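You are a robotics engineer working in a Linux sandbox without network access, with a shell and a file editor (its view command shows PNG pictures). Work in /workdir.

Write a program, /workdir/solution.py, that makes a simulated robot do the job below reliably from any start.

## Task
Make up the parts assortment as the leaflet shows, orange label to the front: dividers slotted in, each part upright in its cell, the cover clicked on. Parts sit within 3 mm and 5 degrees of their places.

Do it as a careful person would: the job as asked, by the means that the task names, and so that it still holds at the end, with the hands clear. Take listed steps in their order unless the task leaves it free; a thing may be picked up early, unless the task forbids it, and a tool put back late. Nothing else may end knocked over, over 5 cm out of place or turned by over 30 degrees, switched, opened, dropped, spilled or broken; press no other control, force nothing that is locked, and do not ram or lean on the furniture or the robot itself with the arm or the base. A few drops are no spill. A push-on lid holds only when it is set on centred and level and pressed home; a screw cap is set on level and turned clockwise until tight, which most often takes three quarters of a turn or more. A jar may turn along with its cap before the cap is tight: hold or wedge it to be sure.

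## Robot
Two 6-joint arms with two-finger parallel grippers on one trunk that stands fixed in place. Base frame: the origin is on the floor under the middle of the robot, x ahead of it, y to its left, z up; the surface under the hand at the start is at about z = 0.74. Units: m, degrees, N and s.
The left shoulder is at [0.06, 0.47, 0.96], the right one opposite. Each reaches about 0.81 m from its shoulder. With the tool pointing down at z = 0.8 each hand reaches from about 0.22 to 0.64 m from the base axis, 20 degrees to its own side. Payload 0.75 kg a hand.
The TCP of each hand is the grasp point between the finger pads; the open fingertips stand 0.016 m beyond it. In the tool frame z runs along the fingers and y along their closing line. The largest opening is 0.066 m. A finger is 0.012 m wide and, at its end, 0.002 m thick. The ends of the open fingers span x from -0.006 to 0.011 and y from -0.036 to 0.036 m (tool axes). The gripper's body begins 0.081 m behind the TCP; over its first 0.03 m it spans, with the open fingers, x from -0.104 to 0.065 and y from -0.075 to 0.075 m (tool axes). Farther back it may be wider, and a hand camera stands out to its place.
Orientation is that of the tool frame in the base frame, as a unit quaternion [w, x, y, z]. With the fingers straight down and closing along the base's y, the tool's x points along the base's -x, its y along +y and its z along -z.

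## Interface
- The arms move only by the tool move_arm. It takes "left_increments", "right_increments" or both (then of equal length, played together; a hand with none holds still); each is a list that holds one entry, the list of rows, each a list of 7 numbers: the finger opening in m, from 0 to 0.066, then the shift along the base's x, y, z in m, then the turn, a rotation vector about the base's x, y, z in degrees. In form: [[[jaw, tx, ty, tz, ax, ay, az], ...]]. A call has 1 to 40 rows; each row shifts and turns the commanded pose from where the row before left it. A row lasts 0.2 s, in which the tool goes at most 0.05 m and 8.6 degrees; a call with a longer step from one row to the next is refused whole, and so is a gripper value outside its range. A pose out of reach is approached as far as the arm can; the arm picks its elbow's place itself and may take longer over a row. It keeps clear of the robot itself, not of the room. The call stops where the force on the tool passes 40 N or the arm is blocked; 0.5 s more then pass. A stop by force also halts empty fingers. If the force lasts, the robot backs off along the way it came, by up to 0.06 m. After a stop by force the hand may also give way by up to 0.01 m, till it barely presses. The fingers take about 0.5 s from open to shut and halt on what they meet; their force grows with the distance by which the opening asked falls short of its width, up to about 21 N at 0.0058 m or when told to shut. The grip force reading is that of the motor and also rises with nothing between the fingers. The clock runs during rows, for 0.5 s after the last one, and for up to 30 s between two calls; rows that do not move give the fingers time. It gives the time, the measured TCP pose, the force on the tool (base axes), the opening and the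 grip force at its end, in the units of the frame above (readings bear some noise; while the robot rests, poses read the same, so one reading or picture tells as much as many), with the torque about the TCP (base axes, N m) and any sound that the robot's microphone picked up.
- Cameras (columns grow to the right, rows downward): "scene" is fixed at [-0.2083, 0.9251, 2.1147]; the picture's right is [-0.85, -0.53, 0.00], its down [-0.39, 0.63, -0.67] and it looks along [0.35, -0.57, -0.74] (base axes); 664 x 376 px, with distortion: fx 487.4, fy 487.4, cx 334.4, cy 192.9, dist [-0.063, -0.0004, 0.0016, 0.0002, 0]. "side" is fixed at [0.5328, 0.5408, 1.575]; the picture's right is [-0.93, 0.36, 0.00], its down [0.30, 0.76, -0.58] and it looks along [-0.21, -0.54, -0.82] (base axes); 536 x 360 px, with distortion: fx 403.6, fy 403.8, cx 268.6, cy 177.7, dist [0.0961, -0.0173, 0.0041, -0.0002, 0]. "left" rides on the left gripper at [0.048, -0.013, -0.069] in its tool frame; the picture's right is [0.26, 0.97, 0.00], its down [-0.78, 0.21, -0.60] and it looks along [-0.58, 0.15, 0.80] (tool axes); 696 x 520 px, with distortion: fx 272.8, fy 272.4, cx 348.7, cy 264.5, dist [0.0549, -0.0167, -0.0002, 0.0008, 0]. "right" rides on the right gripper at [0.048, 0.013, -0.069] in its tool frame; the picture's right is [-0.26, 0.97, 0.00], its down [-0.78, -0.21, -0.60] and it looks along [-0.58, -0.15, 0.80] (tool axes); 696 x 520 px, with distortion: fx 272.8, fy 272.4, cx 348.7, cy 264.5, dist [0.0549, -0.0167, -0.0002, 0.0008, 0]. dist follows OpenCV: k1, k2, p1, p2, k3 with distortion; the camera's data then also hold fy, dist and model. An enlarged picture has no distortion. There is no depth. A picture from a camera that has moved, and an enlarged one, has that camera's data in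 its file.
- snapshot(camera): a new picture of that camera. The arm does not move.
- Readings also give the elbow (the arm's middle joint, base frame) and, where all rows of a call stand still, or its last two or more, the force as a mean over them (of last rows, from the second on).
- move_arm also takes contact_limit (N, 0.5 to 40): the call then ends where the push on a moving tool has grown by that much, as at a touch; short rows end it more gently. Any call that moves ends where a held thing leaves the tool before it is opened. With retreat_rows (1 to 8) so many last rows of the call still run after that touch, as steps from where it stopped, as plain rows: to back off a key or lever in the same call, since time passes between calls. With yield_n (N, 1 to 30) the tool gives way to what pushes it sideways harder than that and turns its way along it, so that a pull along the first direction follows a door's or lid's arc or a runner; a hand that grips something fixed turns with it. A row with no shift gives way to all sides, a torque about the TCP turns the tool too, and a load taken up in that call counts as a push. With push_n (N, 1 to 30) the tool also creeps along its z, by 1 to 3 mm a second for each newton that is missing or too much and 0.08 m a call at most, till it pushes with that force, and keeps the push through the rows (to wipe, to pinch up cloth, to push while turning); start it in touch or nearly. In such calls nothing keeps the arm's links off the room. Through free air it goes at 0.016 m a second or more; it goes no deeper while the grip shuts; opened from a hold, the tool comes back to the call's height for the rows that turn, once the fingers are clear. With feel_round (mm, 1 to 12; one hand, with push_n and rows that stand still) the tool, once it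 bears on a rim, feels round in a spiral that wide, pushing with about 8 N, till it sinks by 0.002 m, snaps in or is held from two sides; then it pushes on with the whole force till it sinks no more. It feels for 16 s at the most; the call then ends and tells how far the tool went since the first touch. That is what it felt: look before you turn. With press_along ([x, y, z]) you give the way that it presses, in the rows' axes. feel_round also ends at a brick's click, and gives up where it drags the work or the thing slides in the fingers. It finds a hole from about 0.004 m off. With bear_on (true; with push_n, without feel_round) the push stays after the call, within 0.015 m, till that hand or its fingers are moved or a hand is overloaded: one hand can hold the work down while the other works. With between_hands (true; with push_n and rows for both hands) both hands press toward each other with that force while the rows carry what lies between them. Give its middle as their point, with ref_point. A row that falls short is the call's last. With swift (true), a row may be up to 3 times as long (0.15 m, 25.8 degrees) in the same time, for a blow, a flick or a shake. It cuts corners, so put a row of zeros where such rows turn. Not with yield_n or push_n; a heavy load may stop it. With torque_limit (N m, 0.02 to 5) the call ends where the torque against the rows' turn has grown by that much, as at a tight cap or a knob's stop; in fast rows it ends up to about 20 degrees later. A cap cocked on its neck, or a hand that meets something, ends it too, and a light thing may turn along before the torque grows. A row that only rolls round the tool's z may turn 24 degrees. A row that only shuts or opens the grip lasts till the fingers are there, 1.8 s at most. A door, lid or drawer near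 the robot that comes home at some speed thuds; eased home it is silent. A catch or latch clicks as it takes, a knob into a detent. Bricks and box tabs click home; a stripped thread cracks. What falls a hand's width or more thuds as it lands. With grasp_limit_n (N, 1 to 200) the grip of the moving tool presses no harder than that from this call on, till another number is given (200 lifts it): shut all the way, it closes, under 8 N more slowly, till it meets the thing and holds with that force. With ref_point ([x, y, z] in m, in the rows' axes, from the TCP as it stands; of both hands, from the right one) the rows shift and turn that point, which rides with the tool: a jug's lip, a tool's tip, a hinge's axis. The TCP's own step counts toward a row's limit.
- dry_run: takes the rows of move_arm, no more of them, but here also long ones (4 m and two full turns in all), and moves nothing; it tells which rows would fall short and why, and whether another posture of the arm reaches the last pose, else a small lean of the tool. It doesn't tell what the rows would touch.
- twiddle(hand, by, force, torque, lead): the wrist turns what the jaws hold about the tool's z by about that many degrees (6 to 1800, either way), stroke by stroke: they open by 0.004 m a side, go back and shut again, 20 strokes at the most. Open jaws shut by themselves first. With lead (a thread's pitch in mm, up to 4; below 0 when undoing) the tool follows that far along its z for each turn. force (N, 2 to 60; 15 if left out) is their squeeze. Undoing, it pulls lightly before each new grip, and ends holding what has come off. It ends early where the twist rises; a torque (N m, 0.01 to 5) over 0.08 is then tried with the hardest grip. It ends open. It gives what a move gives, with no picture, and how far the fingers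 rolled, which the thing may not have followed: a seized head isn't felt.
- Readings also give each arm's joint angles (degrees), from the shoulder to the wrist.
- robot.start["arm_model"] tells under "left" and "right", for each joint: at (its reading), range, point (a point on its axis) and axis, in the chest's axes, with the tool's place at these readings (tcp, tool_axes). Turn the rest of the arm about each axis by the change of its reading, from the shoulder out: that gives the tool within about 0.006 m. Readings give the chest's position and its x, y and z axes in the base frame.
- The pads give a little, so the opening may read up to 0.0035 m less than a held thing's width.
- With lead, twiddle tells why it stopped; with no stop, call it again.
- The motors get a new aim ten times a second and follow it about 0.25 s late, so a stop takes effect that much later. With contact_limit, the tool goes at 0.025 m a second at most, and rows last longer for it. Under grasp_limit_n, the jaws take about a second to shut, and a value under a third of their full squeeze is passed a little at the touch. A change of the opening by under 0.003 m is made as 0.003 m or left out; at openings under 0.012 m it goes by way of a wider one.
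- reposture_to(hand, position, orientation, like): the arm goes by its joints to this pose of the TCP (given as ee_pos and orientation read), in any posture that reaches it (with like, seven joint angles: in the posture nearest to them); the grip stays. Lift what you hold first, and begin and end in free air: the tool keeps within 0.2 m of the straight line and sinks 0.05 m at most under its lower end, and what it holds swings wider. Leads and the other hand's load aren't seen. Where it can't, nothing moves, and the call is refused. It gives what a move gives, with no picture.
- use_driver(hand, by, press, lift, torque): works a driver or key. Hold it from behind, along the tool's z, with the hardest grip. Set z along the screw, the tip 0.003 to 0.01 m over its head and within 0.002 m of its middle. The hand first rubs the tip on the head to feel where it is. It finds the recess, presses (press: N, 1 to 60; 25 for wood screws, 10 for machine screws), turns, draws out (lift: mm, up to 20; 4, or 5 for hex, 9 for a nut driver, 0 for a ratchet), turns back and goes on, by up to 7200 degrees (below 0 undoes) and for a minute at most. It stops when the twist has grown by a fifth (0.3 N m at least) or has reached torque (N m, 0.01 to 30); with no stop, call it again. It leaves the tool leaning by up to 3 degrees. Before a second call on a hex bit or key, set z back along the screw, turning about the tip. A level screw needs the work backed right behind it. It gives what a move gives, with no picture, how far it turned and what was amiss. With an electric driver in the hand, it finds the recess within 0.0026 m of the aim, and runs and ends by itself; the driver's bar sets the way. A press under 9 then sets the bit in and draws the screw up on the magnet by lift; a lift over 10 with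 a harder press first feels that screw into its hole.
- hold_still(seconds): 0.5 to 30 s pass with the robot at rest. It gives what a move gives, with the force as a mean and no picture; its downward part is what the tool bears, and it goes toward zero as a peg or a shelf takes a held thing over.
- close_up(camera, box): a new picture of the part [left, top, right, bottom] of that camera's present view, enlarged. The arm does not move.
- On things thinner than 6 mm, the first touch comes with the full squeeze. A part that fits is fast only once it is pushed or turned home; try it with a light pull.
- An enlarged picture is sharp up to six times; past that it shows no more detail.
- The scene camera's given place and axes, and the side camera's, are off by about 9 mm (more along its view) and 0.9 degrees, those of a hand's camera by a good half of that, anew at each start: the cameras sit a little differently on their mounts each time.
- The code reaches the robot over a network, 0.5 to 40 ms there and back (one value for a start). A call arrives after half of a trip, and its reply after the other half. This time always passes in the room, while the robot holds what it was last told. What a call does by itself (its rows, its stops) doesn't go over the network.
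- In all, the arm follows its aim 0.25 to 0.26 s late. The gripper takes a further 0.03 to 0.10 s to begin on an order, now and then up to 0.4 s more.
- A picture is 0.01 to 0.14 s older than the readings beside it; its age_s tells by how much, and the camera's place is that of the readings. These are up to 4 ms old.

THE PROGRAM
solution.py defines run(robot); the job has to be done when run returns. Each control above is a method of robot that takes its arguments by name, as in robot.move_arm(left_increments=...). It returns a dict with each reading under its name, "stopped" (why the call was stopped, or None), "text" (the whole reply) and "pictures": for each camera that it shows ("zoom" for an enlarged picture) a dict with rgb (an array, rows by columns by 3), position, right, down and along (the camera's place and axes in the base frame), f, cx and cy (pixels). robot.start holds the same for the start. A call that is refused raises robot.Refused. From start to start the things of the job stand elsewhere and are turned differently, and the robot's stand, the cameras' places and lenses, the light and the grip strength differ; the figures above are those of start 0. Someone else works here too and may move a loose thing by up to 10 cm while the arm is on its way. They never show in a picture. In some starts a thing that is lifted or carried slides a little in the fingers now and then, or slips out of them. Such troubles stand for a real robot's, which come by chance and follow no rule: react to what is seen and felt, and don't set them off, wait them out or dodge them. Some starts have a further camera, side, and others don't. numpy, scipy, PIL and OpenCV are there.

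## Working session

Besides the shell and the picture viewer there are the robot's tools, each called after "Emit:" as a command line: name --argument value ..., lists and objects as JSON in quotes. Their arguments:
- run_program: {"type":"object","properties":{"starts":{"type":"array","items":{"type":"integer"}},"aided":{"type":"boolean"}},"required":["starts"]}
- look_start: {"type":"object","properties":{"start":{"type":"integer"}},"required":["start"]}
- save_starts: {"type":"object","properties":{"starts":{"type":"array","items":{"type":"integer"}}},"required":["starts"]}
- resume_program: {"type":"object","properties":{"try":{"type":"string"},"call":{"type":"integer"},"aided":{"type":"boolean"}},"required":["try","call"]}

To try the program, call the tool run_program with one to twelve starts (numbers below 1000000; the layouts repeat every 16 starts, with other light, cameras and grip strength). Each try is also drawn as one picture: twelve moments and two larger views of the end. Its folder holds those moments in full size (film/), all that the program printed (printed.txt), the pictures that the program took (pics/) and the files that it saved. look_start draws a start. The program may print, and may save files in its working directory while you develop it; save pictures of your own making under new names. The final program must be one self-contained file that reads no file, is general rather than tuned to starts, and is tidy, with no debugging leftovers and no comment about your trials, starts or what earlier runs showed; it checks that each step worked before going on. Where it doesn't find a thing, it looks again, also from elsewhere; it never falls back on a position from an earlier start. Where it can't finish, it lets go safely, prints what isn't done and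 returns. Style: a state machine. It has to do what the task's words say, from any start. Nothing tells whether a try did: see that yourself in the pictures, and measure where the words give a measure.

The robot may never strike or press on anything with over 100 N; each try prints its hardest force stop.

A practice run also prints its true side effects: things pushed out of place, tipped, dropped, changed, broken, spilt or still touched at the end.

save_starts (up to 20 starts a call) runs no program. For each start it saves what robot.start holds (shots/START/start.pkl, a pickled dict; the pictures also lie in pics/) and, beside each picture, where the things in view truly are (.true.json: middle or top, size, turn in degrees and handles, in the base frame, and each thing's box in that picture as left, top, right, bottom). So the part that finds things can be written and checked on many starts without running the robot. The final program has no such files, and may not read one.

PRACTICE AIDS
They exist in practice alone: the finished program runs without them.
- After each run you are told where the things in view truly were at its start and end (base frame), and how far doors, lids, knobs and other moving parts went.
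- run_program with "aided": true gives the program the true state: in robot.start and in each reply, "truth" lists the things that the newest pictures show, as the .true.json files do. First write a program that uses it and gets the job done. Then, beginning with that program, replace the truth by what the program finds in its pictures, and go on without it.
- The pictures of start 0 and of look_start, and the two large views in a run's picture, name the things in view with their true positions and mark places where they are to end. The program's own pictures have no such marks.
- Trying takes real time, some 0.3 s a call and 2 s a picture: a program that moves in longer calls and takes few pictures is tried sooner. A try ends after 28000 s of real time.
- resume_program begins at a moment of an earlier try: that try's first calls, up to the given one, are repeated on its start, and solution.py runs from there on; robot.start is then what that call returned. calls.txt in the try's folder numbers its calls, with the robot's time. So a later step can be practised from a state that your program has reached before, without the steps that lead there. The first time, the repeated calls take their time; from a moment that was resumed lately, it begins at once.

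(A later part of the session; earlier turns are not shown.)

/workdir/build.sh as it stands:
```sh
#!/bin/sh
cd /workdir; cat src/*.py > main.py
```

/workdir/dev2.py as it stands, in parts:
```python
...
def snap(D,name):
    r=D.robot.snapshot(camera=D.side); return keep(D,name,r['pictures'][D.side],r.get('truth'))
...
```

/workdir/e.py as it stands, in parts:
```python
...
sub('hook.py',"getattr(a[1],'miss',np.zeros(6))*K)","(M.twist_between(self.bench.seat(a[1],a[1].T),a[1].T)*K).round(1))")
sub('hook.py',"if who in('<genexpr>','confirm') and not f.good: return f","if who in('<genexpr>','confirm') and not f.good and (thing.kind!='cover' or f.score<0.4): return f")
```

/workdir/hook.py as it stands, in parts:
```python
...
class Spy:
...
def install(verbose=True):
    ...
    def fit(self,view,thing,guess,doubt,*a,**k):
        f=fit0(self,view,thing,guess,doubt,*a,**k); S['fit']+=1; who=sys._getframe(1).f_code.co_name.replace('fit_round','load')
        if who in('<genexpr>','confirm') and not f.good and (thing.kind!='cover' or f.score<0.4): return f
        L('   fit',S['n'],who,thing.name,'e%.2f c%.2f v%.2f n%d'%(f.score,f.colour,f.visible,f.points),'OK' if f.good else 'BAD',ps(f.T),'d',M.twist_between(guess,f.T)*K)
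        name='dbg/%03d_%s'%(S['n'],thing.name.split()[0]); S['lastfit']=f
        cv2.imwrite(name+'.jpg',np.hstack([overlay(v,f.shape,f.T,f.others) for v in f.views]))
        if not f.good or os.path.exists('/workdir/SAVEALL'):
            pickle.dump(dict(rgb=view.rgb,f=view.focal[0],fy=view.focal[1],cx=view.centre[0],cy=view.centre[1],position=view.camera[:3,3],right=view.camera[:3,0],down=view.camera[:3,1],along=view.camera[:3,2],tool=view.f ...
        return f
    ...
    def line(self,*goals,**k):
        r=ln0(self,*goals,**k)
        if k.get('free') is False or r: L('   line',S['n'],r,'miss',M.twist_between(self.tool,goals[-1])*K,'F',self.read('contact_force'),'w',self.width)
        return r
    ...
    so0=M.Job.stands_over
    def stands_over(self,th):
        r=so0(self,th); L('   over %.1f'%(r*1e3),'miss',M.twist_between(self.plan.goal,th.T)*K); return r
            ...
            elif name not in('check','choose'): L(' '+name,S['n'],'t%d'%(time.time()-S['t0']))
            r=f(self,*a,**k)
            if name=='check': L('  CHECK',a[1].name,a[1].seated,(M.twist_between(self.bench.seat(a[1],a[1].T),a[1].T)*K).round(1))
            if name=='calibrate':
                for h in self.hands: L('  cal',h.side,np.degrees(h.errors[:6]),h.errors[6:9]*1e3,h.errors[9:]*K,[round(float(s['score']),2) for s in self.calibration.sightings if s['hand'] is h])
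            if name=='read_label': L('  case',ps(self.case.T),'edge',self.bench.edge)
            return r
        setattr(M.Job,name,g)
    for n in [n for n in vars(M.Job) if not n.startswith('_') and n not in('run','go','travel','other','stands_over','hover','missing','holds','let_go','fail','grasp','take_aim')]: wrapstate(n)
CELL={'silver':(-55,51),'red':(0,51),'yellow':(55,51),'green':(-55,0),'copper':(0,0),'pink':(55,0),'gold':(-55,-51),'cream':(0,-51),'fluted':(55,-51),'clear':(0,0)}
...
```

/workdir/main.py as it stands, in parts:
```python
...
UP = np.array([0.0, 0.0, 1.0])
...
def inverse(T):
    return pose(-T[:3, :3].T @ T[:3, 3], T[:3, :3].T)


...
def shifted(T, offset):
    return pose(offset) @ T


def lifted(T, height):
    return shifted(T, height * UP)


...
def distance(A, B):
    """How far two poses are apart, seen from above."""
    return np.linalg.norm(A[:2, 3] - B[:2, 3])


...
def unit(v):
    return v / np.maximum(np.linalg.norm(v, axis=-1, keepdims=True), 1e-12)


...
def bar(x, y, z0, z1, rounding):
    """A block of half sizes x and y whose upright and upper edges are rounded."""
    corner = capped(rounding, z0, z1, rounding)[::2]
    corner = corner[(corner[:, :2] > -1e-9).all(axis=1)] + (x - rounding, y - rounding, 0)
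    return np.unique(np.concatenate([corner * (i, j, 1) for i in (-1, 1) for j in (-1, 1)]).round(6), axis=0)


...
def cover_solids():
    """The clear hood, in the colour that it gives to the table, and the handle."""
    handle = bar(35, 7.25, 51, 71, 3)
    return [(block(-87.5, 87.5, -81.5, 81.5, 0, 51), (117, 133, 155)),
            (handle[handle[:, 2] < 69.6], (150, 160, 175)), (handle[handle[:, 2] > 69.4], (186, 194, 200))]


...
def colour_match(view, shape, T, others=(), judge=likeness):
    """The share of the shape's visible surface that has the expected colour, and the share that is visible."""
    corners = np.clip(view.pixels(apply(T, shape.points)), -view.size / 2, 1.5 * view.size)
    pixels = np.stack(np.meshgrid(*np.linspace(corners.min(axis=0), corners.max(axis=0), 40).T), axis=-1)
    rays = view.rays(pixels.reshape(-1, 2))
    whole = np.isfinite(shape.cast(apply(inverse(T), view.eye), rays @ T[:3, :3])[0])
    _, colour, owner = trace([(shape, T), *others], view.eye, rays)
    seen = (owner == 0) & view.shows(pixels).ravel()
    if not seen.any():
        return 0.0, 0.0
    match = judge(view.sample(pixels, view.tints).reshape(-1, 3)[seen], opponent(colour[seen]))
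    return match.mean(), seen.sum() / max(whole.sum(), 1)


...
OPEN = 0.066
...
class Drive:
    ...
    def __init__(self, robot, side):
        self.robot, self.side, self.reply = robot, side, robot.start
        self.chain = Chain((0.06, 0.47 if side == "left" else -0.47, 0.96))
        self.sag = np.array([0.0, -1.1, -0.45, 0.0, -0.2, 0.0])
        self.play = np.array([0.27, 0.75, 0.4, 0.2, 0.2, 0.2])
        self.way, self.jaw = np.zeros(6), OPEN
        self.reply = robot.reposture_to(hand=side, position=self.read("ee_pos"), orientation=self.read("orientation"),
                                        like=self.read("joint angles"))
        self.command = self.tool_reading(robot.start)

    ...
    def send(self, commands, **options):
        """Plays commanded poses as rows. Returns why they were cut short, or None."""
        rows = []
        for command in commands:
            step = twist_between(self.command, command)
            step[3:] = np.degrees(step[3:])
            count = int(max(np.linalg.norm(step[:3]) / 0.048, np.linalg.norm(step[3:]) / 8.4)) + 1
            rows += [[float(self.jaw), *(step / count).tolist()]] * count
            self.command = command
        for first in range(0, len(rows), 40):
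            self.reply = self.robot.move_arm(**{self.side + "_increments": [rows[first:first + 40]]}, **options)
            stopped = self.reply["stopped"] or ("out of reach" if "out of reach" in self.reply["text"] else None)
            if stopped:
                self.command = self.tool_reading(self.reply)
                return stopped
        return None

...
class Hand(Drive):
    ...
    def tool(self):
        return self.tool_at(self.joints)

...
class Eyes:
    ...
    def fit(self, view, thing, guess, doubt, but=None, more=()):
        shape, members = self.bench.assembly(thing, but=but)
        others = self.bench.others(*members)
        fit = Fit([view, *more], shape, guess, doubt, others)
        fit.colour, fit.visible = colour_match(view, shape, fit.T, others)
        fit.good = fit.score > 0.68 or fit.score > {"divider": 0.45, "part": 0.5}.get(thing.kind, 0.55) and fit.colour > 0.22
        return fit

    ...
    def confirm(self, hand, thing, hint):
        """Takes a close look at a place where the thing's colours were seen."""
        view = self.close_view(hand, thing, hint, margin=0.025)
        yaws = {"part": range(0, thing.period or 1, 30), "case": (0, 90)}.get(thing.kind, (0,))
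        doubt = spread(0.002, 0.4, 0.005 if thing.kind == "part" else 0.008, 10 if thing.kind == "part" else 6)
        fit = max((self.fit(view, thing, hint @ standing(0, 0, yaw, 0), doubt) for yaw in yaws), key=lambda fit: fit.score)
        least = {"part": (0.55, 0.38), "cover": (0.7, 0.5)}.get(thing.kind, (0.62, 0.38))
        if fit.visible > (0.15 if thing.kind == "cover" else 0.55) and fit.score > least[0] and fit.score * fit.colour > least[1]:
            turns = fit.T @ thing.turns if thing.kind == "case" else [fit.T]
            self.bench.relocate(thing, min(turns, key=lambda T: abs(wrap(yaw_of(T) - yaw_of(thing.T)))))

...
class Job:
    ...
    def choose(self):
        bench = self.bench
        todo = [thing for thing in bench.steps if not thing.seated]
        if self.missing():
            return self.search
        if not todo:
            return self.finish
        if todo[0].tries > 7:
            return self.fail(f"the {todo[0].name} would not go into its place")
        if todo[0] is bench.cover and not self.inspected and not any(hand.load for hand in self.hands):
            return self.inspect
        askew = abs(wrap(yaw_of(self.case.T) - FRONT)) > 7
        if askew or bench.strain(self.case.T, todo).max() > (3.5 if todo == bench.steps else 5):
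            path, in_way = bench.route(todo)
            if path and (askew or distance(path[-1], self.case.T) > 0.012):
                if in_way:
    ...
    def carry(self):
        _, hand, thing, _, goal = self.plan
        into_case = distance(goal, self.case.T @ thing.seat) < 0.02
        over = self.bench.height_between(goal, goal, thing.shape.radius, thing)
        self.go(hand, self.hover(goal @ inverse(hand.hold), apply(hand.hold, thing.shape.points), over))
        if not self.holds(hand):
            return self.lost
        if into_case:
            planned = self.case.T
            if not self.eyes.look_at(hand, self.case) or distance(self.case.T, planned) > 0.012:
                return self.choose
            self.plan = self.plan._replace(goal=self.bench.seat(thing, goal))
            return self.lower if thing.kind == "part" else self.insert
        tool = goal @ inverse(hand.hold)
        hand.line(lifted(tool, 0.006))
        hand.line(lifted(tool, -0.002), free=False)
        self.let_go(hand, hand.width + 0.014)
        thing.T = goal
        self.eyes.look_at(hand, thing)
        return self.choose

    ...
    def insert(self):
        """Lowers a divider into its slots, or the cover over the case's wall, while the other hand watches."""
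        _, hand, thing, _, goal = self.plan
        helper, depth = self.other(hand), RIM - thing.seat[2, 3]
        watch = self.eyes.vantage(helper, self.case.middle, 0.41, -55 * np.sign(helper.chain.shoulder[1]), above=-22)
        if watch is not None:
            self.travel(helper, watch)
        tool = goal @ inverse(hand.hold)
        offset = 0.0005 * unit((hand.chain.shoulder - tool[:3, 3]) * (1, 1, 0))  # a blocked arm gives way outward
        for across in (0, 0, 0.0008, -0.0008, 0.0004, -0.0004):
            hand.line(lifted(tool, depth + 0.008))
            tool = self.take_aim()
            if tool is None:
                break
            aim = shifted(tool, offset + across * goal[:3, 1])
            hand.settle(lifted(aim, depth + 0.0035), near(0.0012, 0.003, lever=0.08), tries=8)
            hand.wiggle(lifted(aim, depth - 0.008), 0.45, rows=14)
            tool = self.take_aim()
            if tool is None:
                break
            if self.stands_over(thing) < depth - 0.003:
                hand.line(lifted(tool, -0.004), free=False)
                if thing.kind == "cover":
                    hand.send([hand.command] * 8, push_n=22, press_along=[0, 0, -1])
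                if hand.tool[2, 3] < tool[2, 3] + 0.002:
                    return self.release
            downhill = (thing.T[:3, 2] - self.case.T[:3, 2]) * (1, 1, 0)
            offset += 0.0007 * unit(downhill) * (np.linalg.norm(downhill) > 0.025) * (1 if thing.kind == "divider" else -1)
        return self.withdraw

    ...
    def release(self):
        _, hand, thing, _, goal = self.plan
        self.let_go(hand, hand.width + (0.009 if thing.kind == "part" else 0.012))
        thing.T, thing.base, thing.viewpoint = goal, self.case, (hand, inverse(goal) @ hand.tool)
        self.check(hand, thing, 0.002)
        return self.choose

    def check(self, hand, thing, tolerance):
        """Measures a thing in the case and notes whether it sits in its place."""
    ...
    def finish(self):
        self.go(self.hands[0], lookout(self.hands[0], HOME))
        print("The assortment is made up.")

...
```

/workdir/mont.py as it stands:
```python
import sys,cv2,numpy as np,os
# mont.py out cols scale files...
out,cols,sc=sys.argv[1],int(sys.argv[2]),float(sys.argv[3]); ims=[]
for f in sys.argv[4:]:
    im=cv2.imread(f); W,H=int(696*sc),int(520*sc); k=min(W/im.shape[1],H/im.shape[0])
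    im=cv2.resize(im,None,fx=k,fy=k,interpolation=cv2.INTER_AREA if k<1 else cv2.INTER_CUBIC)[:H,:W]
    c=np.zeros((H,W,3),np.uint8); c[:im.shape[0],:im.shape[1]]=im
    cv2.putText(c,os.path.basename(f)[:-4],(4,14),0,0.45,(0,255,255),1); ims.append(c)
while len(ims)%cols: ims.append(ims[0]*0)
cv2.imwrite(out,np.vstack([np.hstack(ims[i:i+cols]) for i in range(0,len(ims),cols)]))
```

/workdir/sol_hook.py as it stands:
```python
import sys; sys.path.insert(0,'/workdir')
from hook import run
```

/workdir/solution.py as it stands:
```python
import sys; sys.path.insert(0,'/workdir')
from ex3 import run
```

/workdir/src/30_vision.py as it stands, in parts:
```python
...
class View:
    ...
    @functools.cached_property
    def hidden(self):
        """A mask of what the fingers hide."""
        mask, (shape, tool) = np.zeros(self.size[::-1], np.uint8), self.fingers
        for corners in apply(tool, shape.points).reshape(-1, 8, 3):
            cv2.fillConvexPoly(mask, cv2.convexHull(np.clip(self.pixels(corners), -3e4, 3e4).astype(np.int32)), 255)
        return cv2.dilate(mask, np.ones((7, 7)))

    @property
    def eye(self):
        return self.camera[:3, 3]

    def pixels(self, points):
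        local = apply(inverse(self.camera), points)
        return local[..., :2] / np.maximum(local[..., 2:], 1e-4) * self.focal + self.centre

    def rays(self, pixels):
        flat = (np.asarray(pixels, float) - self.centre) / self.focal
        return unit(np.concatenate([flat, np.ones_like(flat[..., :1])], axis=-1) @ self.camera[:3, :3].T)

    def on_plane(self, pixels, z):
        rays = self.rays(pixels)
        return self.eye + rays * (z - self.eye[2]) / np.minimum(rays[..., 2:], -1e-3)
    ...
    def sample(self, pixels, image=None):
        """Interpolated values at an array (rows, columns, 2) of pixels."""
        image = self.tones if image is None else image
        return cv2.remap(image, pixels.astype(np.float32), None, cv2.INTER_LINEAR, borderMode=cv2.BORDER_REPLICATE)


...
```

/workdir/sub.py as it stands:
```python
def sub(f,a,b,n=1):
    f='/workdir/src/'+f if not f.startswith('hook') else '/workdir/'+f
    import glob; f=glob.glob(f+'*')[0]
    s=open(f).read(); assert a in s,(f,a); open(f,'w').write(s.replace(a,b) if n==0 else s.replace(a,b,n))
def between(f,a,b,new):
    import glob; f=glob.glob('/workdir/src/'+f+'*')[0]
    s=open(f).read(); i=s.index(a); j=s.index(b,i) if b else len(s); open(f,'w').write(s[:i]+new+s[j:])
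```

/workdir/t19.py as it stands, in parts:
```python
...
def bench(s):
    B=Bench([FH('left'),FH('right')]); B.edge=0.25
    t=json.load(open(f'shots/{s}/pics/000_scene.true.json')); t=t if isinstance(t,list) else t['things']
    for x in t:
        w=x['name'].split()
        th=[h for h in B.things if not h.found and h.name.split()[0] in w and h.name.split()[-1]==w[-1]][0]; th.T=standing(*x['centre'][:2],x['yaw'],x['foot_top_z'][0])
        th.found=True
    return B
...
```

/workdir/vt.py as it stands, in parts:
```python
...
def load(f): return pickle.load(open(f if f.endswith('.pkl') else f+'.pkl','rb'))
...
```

```bash
cd /workdir; python3 - <<'E'
from sub import *
sub('20','bar(35, 7.25, 51, 71, 3)','bar(35, 7.05, 51, 71, 2.9)')
sub('40','self.way, self.jaw = np.zeros(6), OPEN','self.way, self.jaw, self.snapped = np.zeros(6), OPEN, False')
sub('40','''            stopped = self.reply["stopped"] or''','''            self.snapped |= "heard: snap" in self.reply["text"]
            stopped = self.reply["stopped"] or''')
sub('50','''    @property
    def fingers(self):''','''    @property
    def inward(self):
        """The level direction from the tool to the shoulder. A hand that is blocked from below gives way against it."""
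        return unit((self.chain.shoulder - self.tool[:3, 3]) * (1, 1, 0))

    @property
    def fingers(self):''')
sub('80','''        tool = goal @ inverse(hand.hold)
        offset = 0.0005 * unit((hand.chain.shoulder - tool[:3, 3]) * (1, 1, 0))  # a blocked arm gives way outward
''','''        tool, offset, hand.snapped = goal @ inverse(hand.hold), 0.0005 * hand.inward, False
''')
between('80','''            if self.stands_over(thing) < depth - 0.003:''','''            downhill =''','''            if self.stands_over(thing) < depth - 0.003 and self.push_home(hand, tool):
                return self.release
''')
sub('80','''    def stands_over(self''','''    def push_home(self, hand, tool):
        """Pushes a divider down to the floor, or the cover until it is heard to snap. Returns whether it got there."""
        if hand.load.kind == "divider":
            hand.line(lifted(tool, -0.004), free=False)
            return hand.tool[2, 3] < tool[2, 3] + 0.002
        for depth in np.arange(0.006, 0.025, 0.003):
            if hand.snapped or hand.line(shifted(tool, depth * (0.4 * hand.inward - UP)), step=0.004, free=False):
                break
        return hand.snapped

    def stands_over(self''')
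sub('80','''        self.check(hand, thing, 0.002)
        return self.choose
''','''        self.check(hand, thing, 0.002)
        return self.finish if thing.kind == "cover" else self.choose
''')
sub('80','''        print("The assortment is made up.")''','''        print("The assortment is made up." if self.bench.cover.seated else "The cover snapped on, but it is not seen in its place.")''')
sub('80','''        if not todo:
            return self.finish
''','')
sub('hook.py',"'grasp','take_aim')","'grasp','take_aim','push_home')")
sub('hook.py',"""        if who in('<genexpr>','confirm') and not f.good and (thing.kind!='cover' or f.score<0.4): return f
""","""        if who in('<genexpr>','confirm') and not f.good: return f
""")
E
sh build.sh; python3 -c "import main"; cat > lg.sh <<'E'
#!/bin/sh
# lg.sh run pattern-start [n]
sed -n "/$2/,\$p" runs/$1/log.txt | cut -c1-175 | sed 's/^ *//; s/ divider//; s/measure_load/load/; s/measure //; s/<genexpr>/conf/; s/  */ /g; s/ v[01]\.[0-9]*//' | awk '{k=$1 $2 $3; if ($1=="fit" && k==last) next; last=k; print}' | grep -v "${4:-XXXX}" | head -${3:-40}
E
```

```text
(no output)
```

Emit:
run_program --starts '[3,6,12]' --aided true

```text
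start 3: the program ran to its end; ended at 170 s after 123 calls; force stops 0; side effects: none; picture: runs/026_start3/film.png
truly, at the start (base frame, m): grey assortment case middle [0.421, -0.034, 0.752], turned -95.0 degrees; long white divider middle [0.29, -0.276, 0.754], turned -76.0 degrees; long white divider middle [0.322, -0.268, 0.754], turned -76.0 degrees; short orange divider middle [0.354, -0.26, 0.754], turned -76.0 degrees; short orange divider middle [0.386, -0.252, 0.754], turned -76.0 degrees; silver capacitor middle [0.381, 0.392, 0.763], turned 3.0 degrees; red wire spool middle [0.578, -0.032, 0.758], turned -172.0 degrees; yellow transformer middle [0.488, 0.132, 0.759], turned 91.0 degrees; green pilot lamp middle [0.328, 0.25, 0.761], turned 145.0 degrees; copper choke middle [0.513, 0.205, 0.758], turned 143.0 degrees; pink capacitor middle [0.596, 0.298, 0.761], turned 21.0 degrees; gold heat sink middle [0.243, 0.169, 0.757], turned -65.0 degrees; cream rheostat middle [0.349, 0.131, 0.763], turned -31.0 degrees; fluted black knob middle [0.588, 0.101, 0.757], turned -110.0 degrees; clear cover middle [0.531, -0.252, 0.775], turned -96.0 degrees; divider stand middle [0.338, -0.264, 0.745], turned -76.0 degrees
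truly, at the end (base frame, m): grey assortment case middle [0.416, -0.039, 0.752], turned -95.0 degrees; long white divider middle [0.29, -0.276, 0.754], turned -76.0 degrees; long white divider middle [0.322, -0.268, 0.754], turned -76.0 degrees; short orange divider middle [0.354, -0.26, 0.754], turned -76.0 degrees; short orange divider middle [0.386, -0.252, 0.754], turned -76.0 degrees; silver capacitor middle [0.381, 0.392, 0.763], turned 3.0 degrees; red wire spool middle [0.578, -0.032, 0.758], turned -172.0 degrees; yellow transformer middle [0.488, 0.132, 0.759], turned 91.0 degrees; green pilot lamp middle [0.328, 0.25, 0.761], turned 145.0 degrees; copper choke middle [0.513, 0.205, 0.758], turned 143.0 degrees; pink capacitor middle [0.596, 0.298, 0.761], turned 21.0 degrees; gold heat sink middle [0.243, 0.169, 0.757], turned -65.0 degrees; cream rheostat middle [0.349, 0.131, 0.763], turned -31.0 degrees; fluted black knob middle [0.588, 0.101, 0.757], turned -110.0 degrees; clear cover middle [0.416, -0.039, 0.788], turned -95.0 degrees; divider stand middle [0.338, -0.264, 0.745], turned -76.0 degrees
The assortment is made up.

start 6: the program ran to its end; ended at 231 s after 167 calls; force stops 0; side effects: none; picture: runs/026_start6/film.png
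truly, at the start (base frame, m): grey assortment case middle [0.403, -0.131, 0.752], turned 62.0 degrees; long white divider middle [0.316, -0.371, 0.754], turned -83.0 degrees; long white divider middle [0.348, -0.367, 0.754], turned -83.0 degrees; short orange divider middle [0.381, -0.362, 0.754], turned -83.0 degrees; short orange divider middle [0.414, -0.358, 0.754], turned -83.0 degrees; silver capacitor middle [0.564, 0.003, 0.763], turned 92.0 degrees; red wire spool middle [0.592, -0.189, 0.758], turned -115.0 degrees; yellow transformer middle [0.569, -0.079, 0.759], turned -98.0 degrees; green pilot lamp middle [0.31, 0.255, 0.761], turned -24.0 degrees; copper choke middle [0.491, 0.304, 0.758], turned 120.0 degrees; pink capacitor middle [0.328, 0.184, 0.761], turned -167.0 degrees; gold heat sink middle [0.727, 0.202, 0.757], turned 114.0 degrees; cream rheostat middle [0.3, 0.033, 0.763], turned 134.0 degrees; fluted black knob middle [0.57, 0.153, 0.757], turned 97.0 degrees; clear cover middle [0.547, -0.358, 0.775], turned -92.0 degrees; divider stand middle [0.365, -0.365, 0.745], turned -83.0 degrees
truly, at the end (base frame, m): grey assortment case middle [0.403, -0.131, 0.752], turned 62.0 degrees; long white divider middle [0.316, -0.371, 0.754], turned -83.0 degrees; long white divider middle [0.348, -0.367, 0.754], turned -83.0 degrees; short orange divider middle [0.381, -0.362, 0.754], turned -83.0 degrees; short orange divider middle [0.414, -0.358, 0.754], turned -83.0 degrees; silver capacitor middle [0.564, 0.003, 0.763], turned 92.0 degrees; red wire spool middle [0.592, -0.189, 0.758], turned -115.0 degrees; yellow transformer middle [0.569, -0.079, 0.759], turned -98.0 degrees; green pilot lamp middle [0.31, 0.255, 0.761], turned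 -24.0 degrees; copper choke middle [0.491, 0.304, 0.758], turned 120.0 degrees; pink capacitor middle [0.328, 0.184, 0.761], turned -167.0 degrees; gold heat sink middle [0.727, 0.202, 0.757], turned 114.0 degrees; cream rheostat middle [0.3, 0.033, 0.763], turned 134.0 degrees; fluted black knob middle [0.57, 0.153, 0.757], turned 97.0 degrees; clear cover middle [0.547, -0.358, 0.775], turned -92.0 degrees; divider stand middle [0.365, -0.365, 0.745], turned -83.0 degrees
Stopped because not found: cream rheostat.
Not done: white divider, white divider, orange divider, orange divider, yellow transformer, red spool, silver capacitor, pink capacitor, copper choke, green lamp, gold heat sink, cream rheostat, black knob, cover

start 12: the program ran to its end; ended at 209 s after 139 calls; force stops 0; side effects: none; picture: runs/026_start12/film.png
truly, at the start (base frame, m): grey assortment case middle [0.5, -0.097, 0.752], turned -169.0 degrees; long white divider middle [0.297, -0.305, 0.754], turned -102.0 degrees; long white divider middle [0.329, -0.312, 0.754], turned -102.0 degrees; short orange divider middle [0.362, -0.319, 0.754], turned -102.0 degrees; short orange divider middle [0.394, -0.326, 0.754], turned -102.0 degrees; silver capacitor middle [0.433, 0.092, 0.763], turned -116.0 degrees; red wire spool middle [0.55, 0.05, 0.758], turned -56.0 degrees; yellow transformer middle [0.337, 0.018, 0.759], turned -128.0 degrees; green pilot lamp middle [0.425, 0.159, 0.761], turned 154.0 degrees; copper choke middle [0.301, 0.329, 0.758], turned -123.0 degrees; pink capacitor middle [0.505, 0.152, 0.761], turned -124.0 degrees; gold heat sink middle [0.612, 0.221, 0.757], turned -96.0 degrees; cream rheostat middle [0.656, 0.325, 0.763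], turned 134.0 degrees; fluted black knob middle [0.431, 0.283, 0.757], turned 55.0 degrees; clear cover middle [0.576, -0.308, 0.775], turned -88.0 degrees; divider stand middle [0.345, -0.316, 0.745], turned -102.0 degrees
truly, at the end (base frame, m): grey assortment case middle [0.347, -0.043, 0.752], turned -92.0 degrees; long white divider middle [0.297, -0.305, 0.754], turned -102.0 degrees; long white divider middle [0.329, -0.312, 0.754], turned -102.0 degrees; short orange divider middle [0.362, -0.319, 0.754], turned -102.0 degrees; short orange divider middle [0.394, -0.326, 0.754], turned -102.0 degrees; silver capacitor middle [0.433, 0.092, 0.763], turned -116.0 degrees; red wire spool middle [0.55, 0.05, 0.758], turned -56.0 degrees; yellow transformer middle [0.306, 0.143, 0.759], turned 180.0 degrees; green pilot lamp middle [0.425, 0.159, 0.761], turned 154.0 degrees; copper choke middle [0.301, 0.329, 0.758], turned -123.0 degrees; pink capacitor middle [0.505, 0.152, 0.761], turned -124.0 degrees; gold heat sink middle [0.612, 0.221, 0.757], turned -96.0 degrees; cream rheostat middle [0.656, 0.325, 0.763], turned 134.0 degrees; fluted black knob middle [0.431, 0.283, 0.757], turned 55.0 degrees; clear cover middle [0.347, -0.043, 0.788], turned -92.0 degrees; divider stand middle [0.345, -0.316, 0.745], turned -102.0 degrees
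The cover snapped on, but it is not seen in its place.
```

```bash
cd /workdir; sh lg.sh 026_start3 'PICK.*cover' 50 ' case '; echo; sh lg.sh 026_start12 'PICK.*cover' 40 ' case ';  echo; sh lg.sh 026_start6 'survey' 24 | cut -c1-60
```

```text
PICK 61 t107 cover right pitch 0 cost 0.2 (523.9 -258.1 0.0 y83.5 t0.5) -> (415.8 -38.8 14.2 y84.9 t0.3)
fit 63 cover e0.86 c0.74 n249 OK (525.1 -259.3 0.8 y83.4 t0.1) d [ 1.23 -1.24 0.78 -0.05 0.03 -0.14]
fit 65 cover e0.84 c0.73 n257 OK (524.9 -260.1 1.5 y83.1 t0.8) d [-0.21 -0.77 1.51 -0.81 -0.06 -0.22]
settle 65 True [-1.0 -0.4 1.2|-0.1]
jaw 66 0.0 -> 13.3 moved [-1.16 -0.24 0.24]
settle 69 True [0.0 0.0 35.0|0.0] [2.3 1.0 7.8|0.1] [1.1 0.4 4.3|-0.0] [0.9 1.1 1.6|-0.1]
fit 70 load cover e0.85 c0.72 n257 OK (523.9 -260.3 33.5 y83.4 t1.1) d [ 0.46 1.21 -1.42 0.11 0.25 0.2 ]
carry 70 t122
fit 72 load cover e0.89 c0.80 n259 OK (413.7 -35.7 39.2 y85.3 t0.6) d [ 0.12 0.23 -0.1 0.08 -0.06 0.11]
insert 73 t128
fit 78 load cover e0.77 c0.71 n362 OK (418.5 -36.8 33.3 y84.7 t0.9) d [ 0.33 0.92 -0.89 0.27 -0.33 -0.1 ]
settle 79 True [-0.8 -1.3 -6.1|0.2] [-0.7 0.6 1.8|0.1]
line 80 None miss [-0.01 0.69 -0.87 -0.1 0.11 -0.18] F [1.3, 1.3, -0.2] w 0.0133
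fit 83 load cover e0.82 c0.70 n364 OK (417.3 -40.1 16.2 y85.1 t0.0) d [ 0.32 -1.05 -0.31 -0.29 0.05 -0.08]
over 2.9 miss [ 0.61 -0.5 2.63 -0.08 -0.09 0. ]
line 84 None miss [-1.67 -1.29 -5.47 -0.17 0.66 -0.06] F [6.8, 6.2, 8.4] w 0.0135
line 85 None miss [-2.57 -2.11 -8.5 -0.65 0.66 -0.08] F [4.2, 6.9, 9.0] w 0.0135
line 86 None miss [ -3.29 -2.95 -11.48 -0.98 0.82 -0.11] F [-2.1, -2.0, 8.3] w 0.0133
line 87 None miss [ -3.91 -3.89 -14.45 -1.38 1.06 -0.14] F [4.0, 3.2, 11.3] w 0.0133
line 88 None miss [ -4.65 -4.73 -17.45 -1.54 1.23 -0.07] F [-3.0, -2.2, 12.5] w 0.0135
line 89 None miss [ -5.28 -5.58 -20.24 -1.79 1.47 -0.09] F [3.8, 5.9, 13.9] w 0.0135
line 90 None miss [ -5.89 -6.02 -22.92 -2.11 1.63 -0.12] F [1.7, 2.8, 15.6] w 0.0135
fit 94 load cover e0.80 c0.71 n372 OK (418.0 -44.3 33.6 y85.1 t2.2) d [-0.27 -2.13 0.71 -1.98 0.08 -0.02]
settle 102 False [-3.9 -2.3 -6.1|-0.0] [-0.9 0.8 4.6|-0.0] [0.3 1.4 2.1|0.3] [-0.6 1.7 -0.2|-0.2] [-2.4 -0.6 -3.0|0.4] [2.4 2.4 0.4|0.0] [-2.0 -0.5 -2.5|-0.2] [-1.2 -1.2 -2
line 103 None miss [ 1.19 -0.38 0.35 -0.09 0.08 -0.23] F [0.8, 1.0, 0.7] w 0.0133
fit 106 load cover e0.79 c0.71 n369 OK (413.1 -43.9 15.3 y85.1 t0.6) d [ 0.39 -0.7 -0.21 -0.82 -0.08 -0.22]
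over 2.6 miss [ 1.09 -0.02 1.24 -0.68 -0.2 0.18]
line 107 None miss [-1.79 -1.73 -5.74 -0.39 0.59 -0. ] F [7.2, 8.7, 0.9] w 0.0133
line 108 None miss [-2.58 -2.87 -8.39 -0.87 0.75 0.05] F [2.7, 3.0, 9.8] w 0.0133
line 109 None miss [ -3.37 -3.71 -11.34 -1.28 0.83 0.04] F [-0.6, -1.3, 9.3] w 0.0133
line 110 None miss [ -3.9 -4.58 -14.36 -1.52 1.24 0.02] F [-1.5, -2.5, 11.4] w 0.0133
line 111 None miss [ -4.61 -5.44 -17.25 -1.85 1.56 0. ] F [1.9, 1.1, 14.4] w 0.0135
line 112 None miss [ -5.18 -6.27 -20.25 -1.85 1.56 0. ] F [-0.7, -1.1, 14.1] w 0.0135
!! 113 None ['heard: snap'] [ 2.9 2.7 18.1]
line 113 None miss [ -6.07 -7.14 -22.25 -2.17 1.88 -0.02] F [2.9, 2.7, 18.1] w 0.0135
release 113 t194
jaw 115 25.5 -> 25.6 moved [0.18 0.2 0.18]
fit 118 cover e0.88 c0.79 n270 OK (412.2 -44.5 13.4 y84.9 t0.3) d [ 0.14 -0.57 -0.64 -0.26 -0.06 0.07]
CHECK cover True [ 0.1 -0.6 -0.6 -0.3 -0.1 0.1]
finish 118 t199
END 120 calls 57 fits 207s real 16s cpu None

PICK 97 t167 cover right pitch 14 cost 0.4 (659.4 -327.2 1.9 y2.6 t0.1) -> (352.4 -44.0 15.0 y88.3 t0.2)
fit 99 cover e0.45 c0.83 n290 BAD (678.0 -319.8 -5.1 y-3.5 t0.2) d [18.68 7.4 -5.13 -0.01 0.25 -6.13]
search 99 t171
fit 102 conf cover e0.84 c0.96 n315 OK (582.6 -310.3 -2.0 y92.4 t0.1) d [ 0.57 1.7 -2.03 -0.04 -0.12 2.44]
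PICK 102 t175 cover right pitch 0 cost 0.2 (582.6 -310.3 -2.0 y92.4 t0.1) -> (352.4 -44.0 15.0 y88.3 t0.2)
fit 104 cover e0.61 c0.93 n274 OK (582.1 -308.7 -0.7 y92.8 t0.1) d [-0.43 1.59 -0.66 0.09 0.08 0.41]
fit 106 cover e0.68 c0.89 n236 OK (582.4 -308.5 0.3 y92.7 t0.2) d [ 0.23 0.16 0.33 0. -0.18 -0.13]
settle 106 True [0.0 0.2 0.2|-0.1]
jaw 107 0.0 -> 13.5 moved [0.5 0.09 0.01]
settle 109 True [0.0 0.0 35.0|0.0] [1.3 1.0 5.7|-0.0] [0.6 0.5 3.0|-0.1]
fit 110 load cover e0.74 c0.89 n195 OK (582.1 -309.3 32.4 y92.8 t0.1) d [ 0.02 -0.08 0.04 0.18 -0.02 -0.05]
carry 110 t186
fit 112 load cover e0.83 c0.83 n187 OK (347.8 -43.6 42.0 y88.2 t0.8) d [ 0.03 -0.83 -0.22 -0.9 -0.15 -0.24]
insert 113 t194
fit 118 load cover e0.72 c0.74 n290 OK (350.8 -43.9 34.3 y88.2 t0.2) d [-0. -0.19 0.01 -0.17 -0.07 0.15]
settle 120 True [0.5 -0.3 -6.0|0.1] [1.0 0.3 -0.6|-0.3] [0.2 -0.6 1.0|-0.3]
line 121 None miss [-2.12 -0.87 0.17 -0.22 0.11 -0.14] F [1.1, 2.0, 0.9] w 0.0135
fit 124 load cover e0.74 c0.75 n297 OK (354.1 -42.3 16.1 y88.8 t1.1) d [ 0.32 0.7 -0.6 0.91 0.08 0.35]
over 2.6 miss [ 0.67 0.5 0.8 1.18 -0.04 0.38]
line 125 None miss [-1.87 -1.29 -5.31 -0.21 0.17 -0.08] F [-7.0, -10.0, 3.8] w 0.0135
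line 126 None miss [-2.75 -2.75 -8.04 -0.53 0.66 -0.07] F [2.0, 2.4, 13.4] w 0.0135
line 127 None miss [ -3.54 -4.04 -10.94 -0.61 0.74 -0.07] F [0.2, -1.3, 13.8] w 0.0135
line 128 None miss [ -4.05 -5. -13.9 -1.17 0.99 -0.04] F [2.6, 2.7, 14.6] w 0.0135
line 129 None miss [ -4.77 -6.18 -16.85 -1.57 1.08 -0.03] F [1.6, 1.0, 18.4] w 0.0135
!! 130 None ['heard: snap'] [-0.4 -0.4 20.7]
line 130 None miss [ -5.05 -6.75 -19.07 -1.73 1.25 -0.02] F [-0.4, -0.4, 20.7] w 0.0135
release 130 t223
jaw 132 25.5 -> 25.7 moved [ 1.27 -0.52 0.37]
CHECK cover False [0. 0. 0. 0. 0. 0.]
finish 134 t228
END 136 calls 68 fits 234s real 21s cpu None

survey 32 t56
fit 37 conf silver capacitor e0.74 c0.91 n207 OK (560.3 6.9 
fit 38 conf pink capacitor e0.97 c0.82 n203 OK (321.2 187.0 
fit 39 conf red spool e0.72 c0.80 n231 OK (587.8 -185.5 -1.3
fit 40 conf black knob e0.70 c0.70 n182 OK (566.4 158.3 -2.9
fit 41 conf green lamp e0.91 c0.67 n196 OK (302.9 258.7 -1.5
fit 43 conf copper choke e0.86 c0.76 n297 OK (484.1 309.1 -2
fit 44 conf cream rheostat e0.66 c0.34 n160 OK (293.7 35.5 2
fit 47 conf gold heat sink e0.83 c0.57 n914 OK (720.9 208.0 
fit 53 conf stand e0.72 c0.78 n673 OK (361.5 -361.2 0.2 y-82
fit 56 conf yellow transformer e0.85 c0.62 n206 OK (565.9 -7
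search 56 t97
fit 70 conf cover e0.59 c0.82 n259 OK (608.2 -347.9 1.5 y95.
fit 71 conf cover e0.77 c0.96 n286 OK (544.4 -352.9 0.4 y88.
fit 94 conf cream rheostat e0.67 c0.35 n159 OK (293.2 35.8 2
fit 99 conf cream rheostat e0.80 c0.40 n121 OK (293.7 37.9 -
search 110 t176
fit 147 conf cream rheostat e0.67 c0.35 n158 OK (293.2 35.7 
fit 151 conf cream rheostat e0.80 c0.39 n117 OK (293.8 37.7 
give_up 162 t246
END 164 calls 89 fits 249s real 23s cpu not found: cream rhe
VERDICT FAIL 16 case [0.403, -0.131, 0.752] 62.0 BAD long:25
```

```bash
cd /workdir; grep -E 'cover e|BAD' runs/026_start12/log.txt | head -4 | cut -c1-110;  grep -E 'fit 13[0-9]' runs/026_start12/log.txt | cut -c1-120; ls runs/026_start12/dbg | grep -E 'cover|13[0-9]_' | head -5; python3 mont.py my/m.png 3 0.7 runs/026_start6/dbg/0{44,99}_cream.jpg runs/026_start6/dbg/070_cover.jpg $(ls runs/026_start12/dbg/*cover.jpg | head -2) runs/026_start12/dbg/134_case.jpg
```

```text
   fit 64 <genexpr> cover e0.73 c0.69 v0.90 n255 OK (659.4 -327.2 1.9 y2.6 t0.1) d [26.37 -0.24  1.87 -0.02 -0
   fit 99 measure cover e0.45 c0.83 v0.51 n290 BAD (678.0 -319.8 -5.1 y-3.5 t0.2) d [18.68  7.4  -5.13 -0.01  
   fit 102 <genexpr> cover e0.84 c0.96 v0.63 n315 OK (582.6 -310.3 -2.0 y92.4 t0.1) d [ 0.57  1.7  -2.03 -0.04
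   fit 104 measure cover e0.61 c0.93 v0.51 n274 OK (582.1 -308.7 -0.7 y92.8 t0.1) d [-0.43  1.59 -0.66  0.09  
   fit 134 measure case e0.55 c0.80 v0.58 n361 BAD (354.2 -42.8 1.2 y-91.7 t0.1) d [ 0.78  0.07  1.25 -0.04  0.06 -0.03]
064_cover.jpg
099_cover.jpg
099_cover.pkl
102_cover.jpg
104_cover.jpg
```

View /workdir/my/m.png

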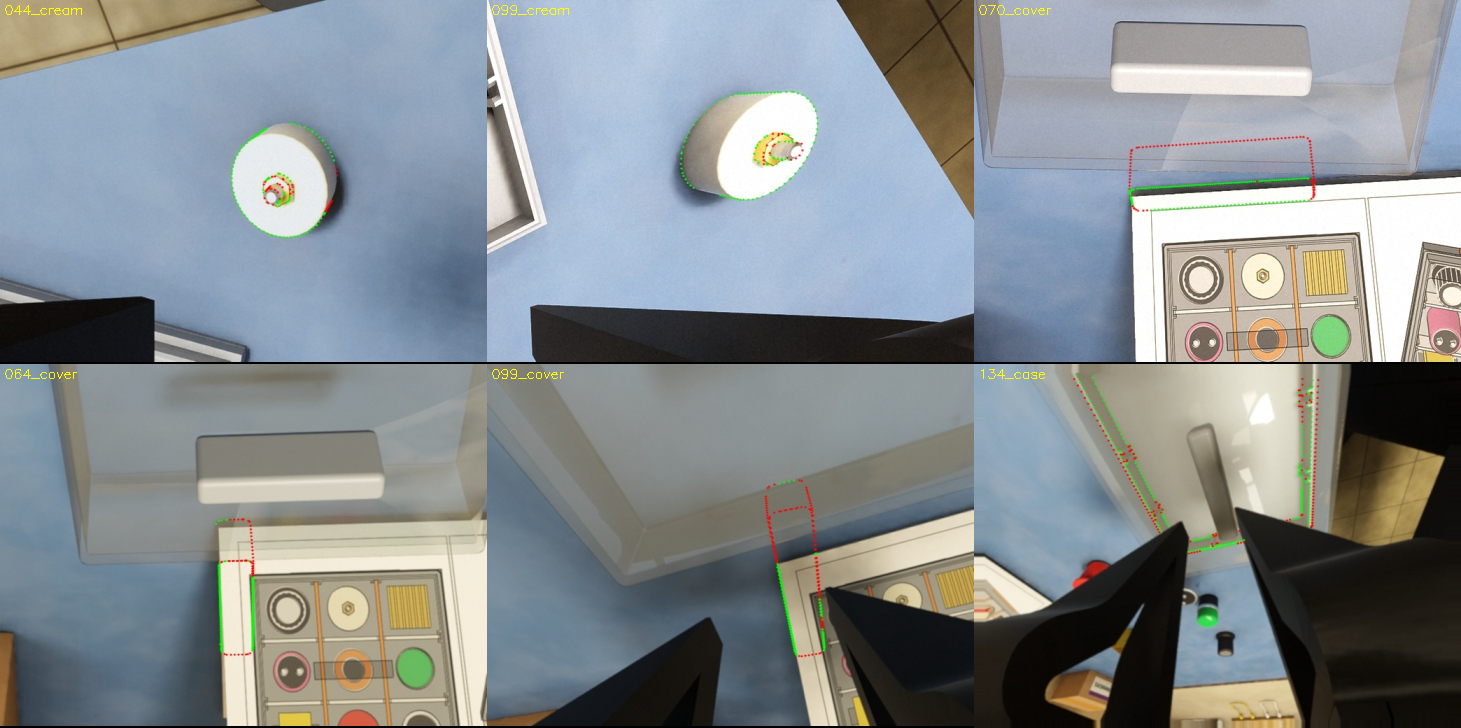

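```bash
cd /workdir; python3 - <<'E'
from sub import *
sub('35','''    return match.mean(), seen''','''    glaring = view.sample(pixels, view.rgb).reshape(-1, 3)[seen].min(axis=1) > 235
    match[glaring & (colour[seen].min(axis=1) > 150)] = 0.9
    return match.mean(), seen''')
sub('70','''        fit.good = fit.score > 0.68 or fit.score > {"divider": 0.45, "part": 0.5}.get(thing.kind, 0.55) and fit.colour > 0.22
''','''        veiled = thing.kind == "case" and distance(self.bench.cover.T, guess) < 0.05
        least = 0.42 if veiled else {"divider": 0.45, "part": 0.5}.get(thing.kind, 0.55)
        fit.good = fit.score > 0.68 or fit.score > least and fit.colour > 0.22
''')
sub('70','"cover": (0.7, 0.5)','"cover": (0.68, 0.55)')
sub('70','''and fit.score * fit.colour > least[1]:''','''and fit.score * fit.colour > least[1] and (
                thing.kind != "cover" or distance(fit.T, hint) < 0.016):''')
sub('80','np.arange(0.006, 0.025, 0.003)','np.arange(0.014, 0.045, 0.005)')
sub('80','0.4 * hand.inward','0.28 * hand.inward')
E
sh build.sh; python3 -c "import main"; cp sol_hook.py solution.py
```

```text
(no output)
```

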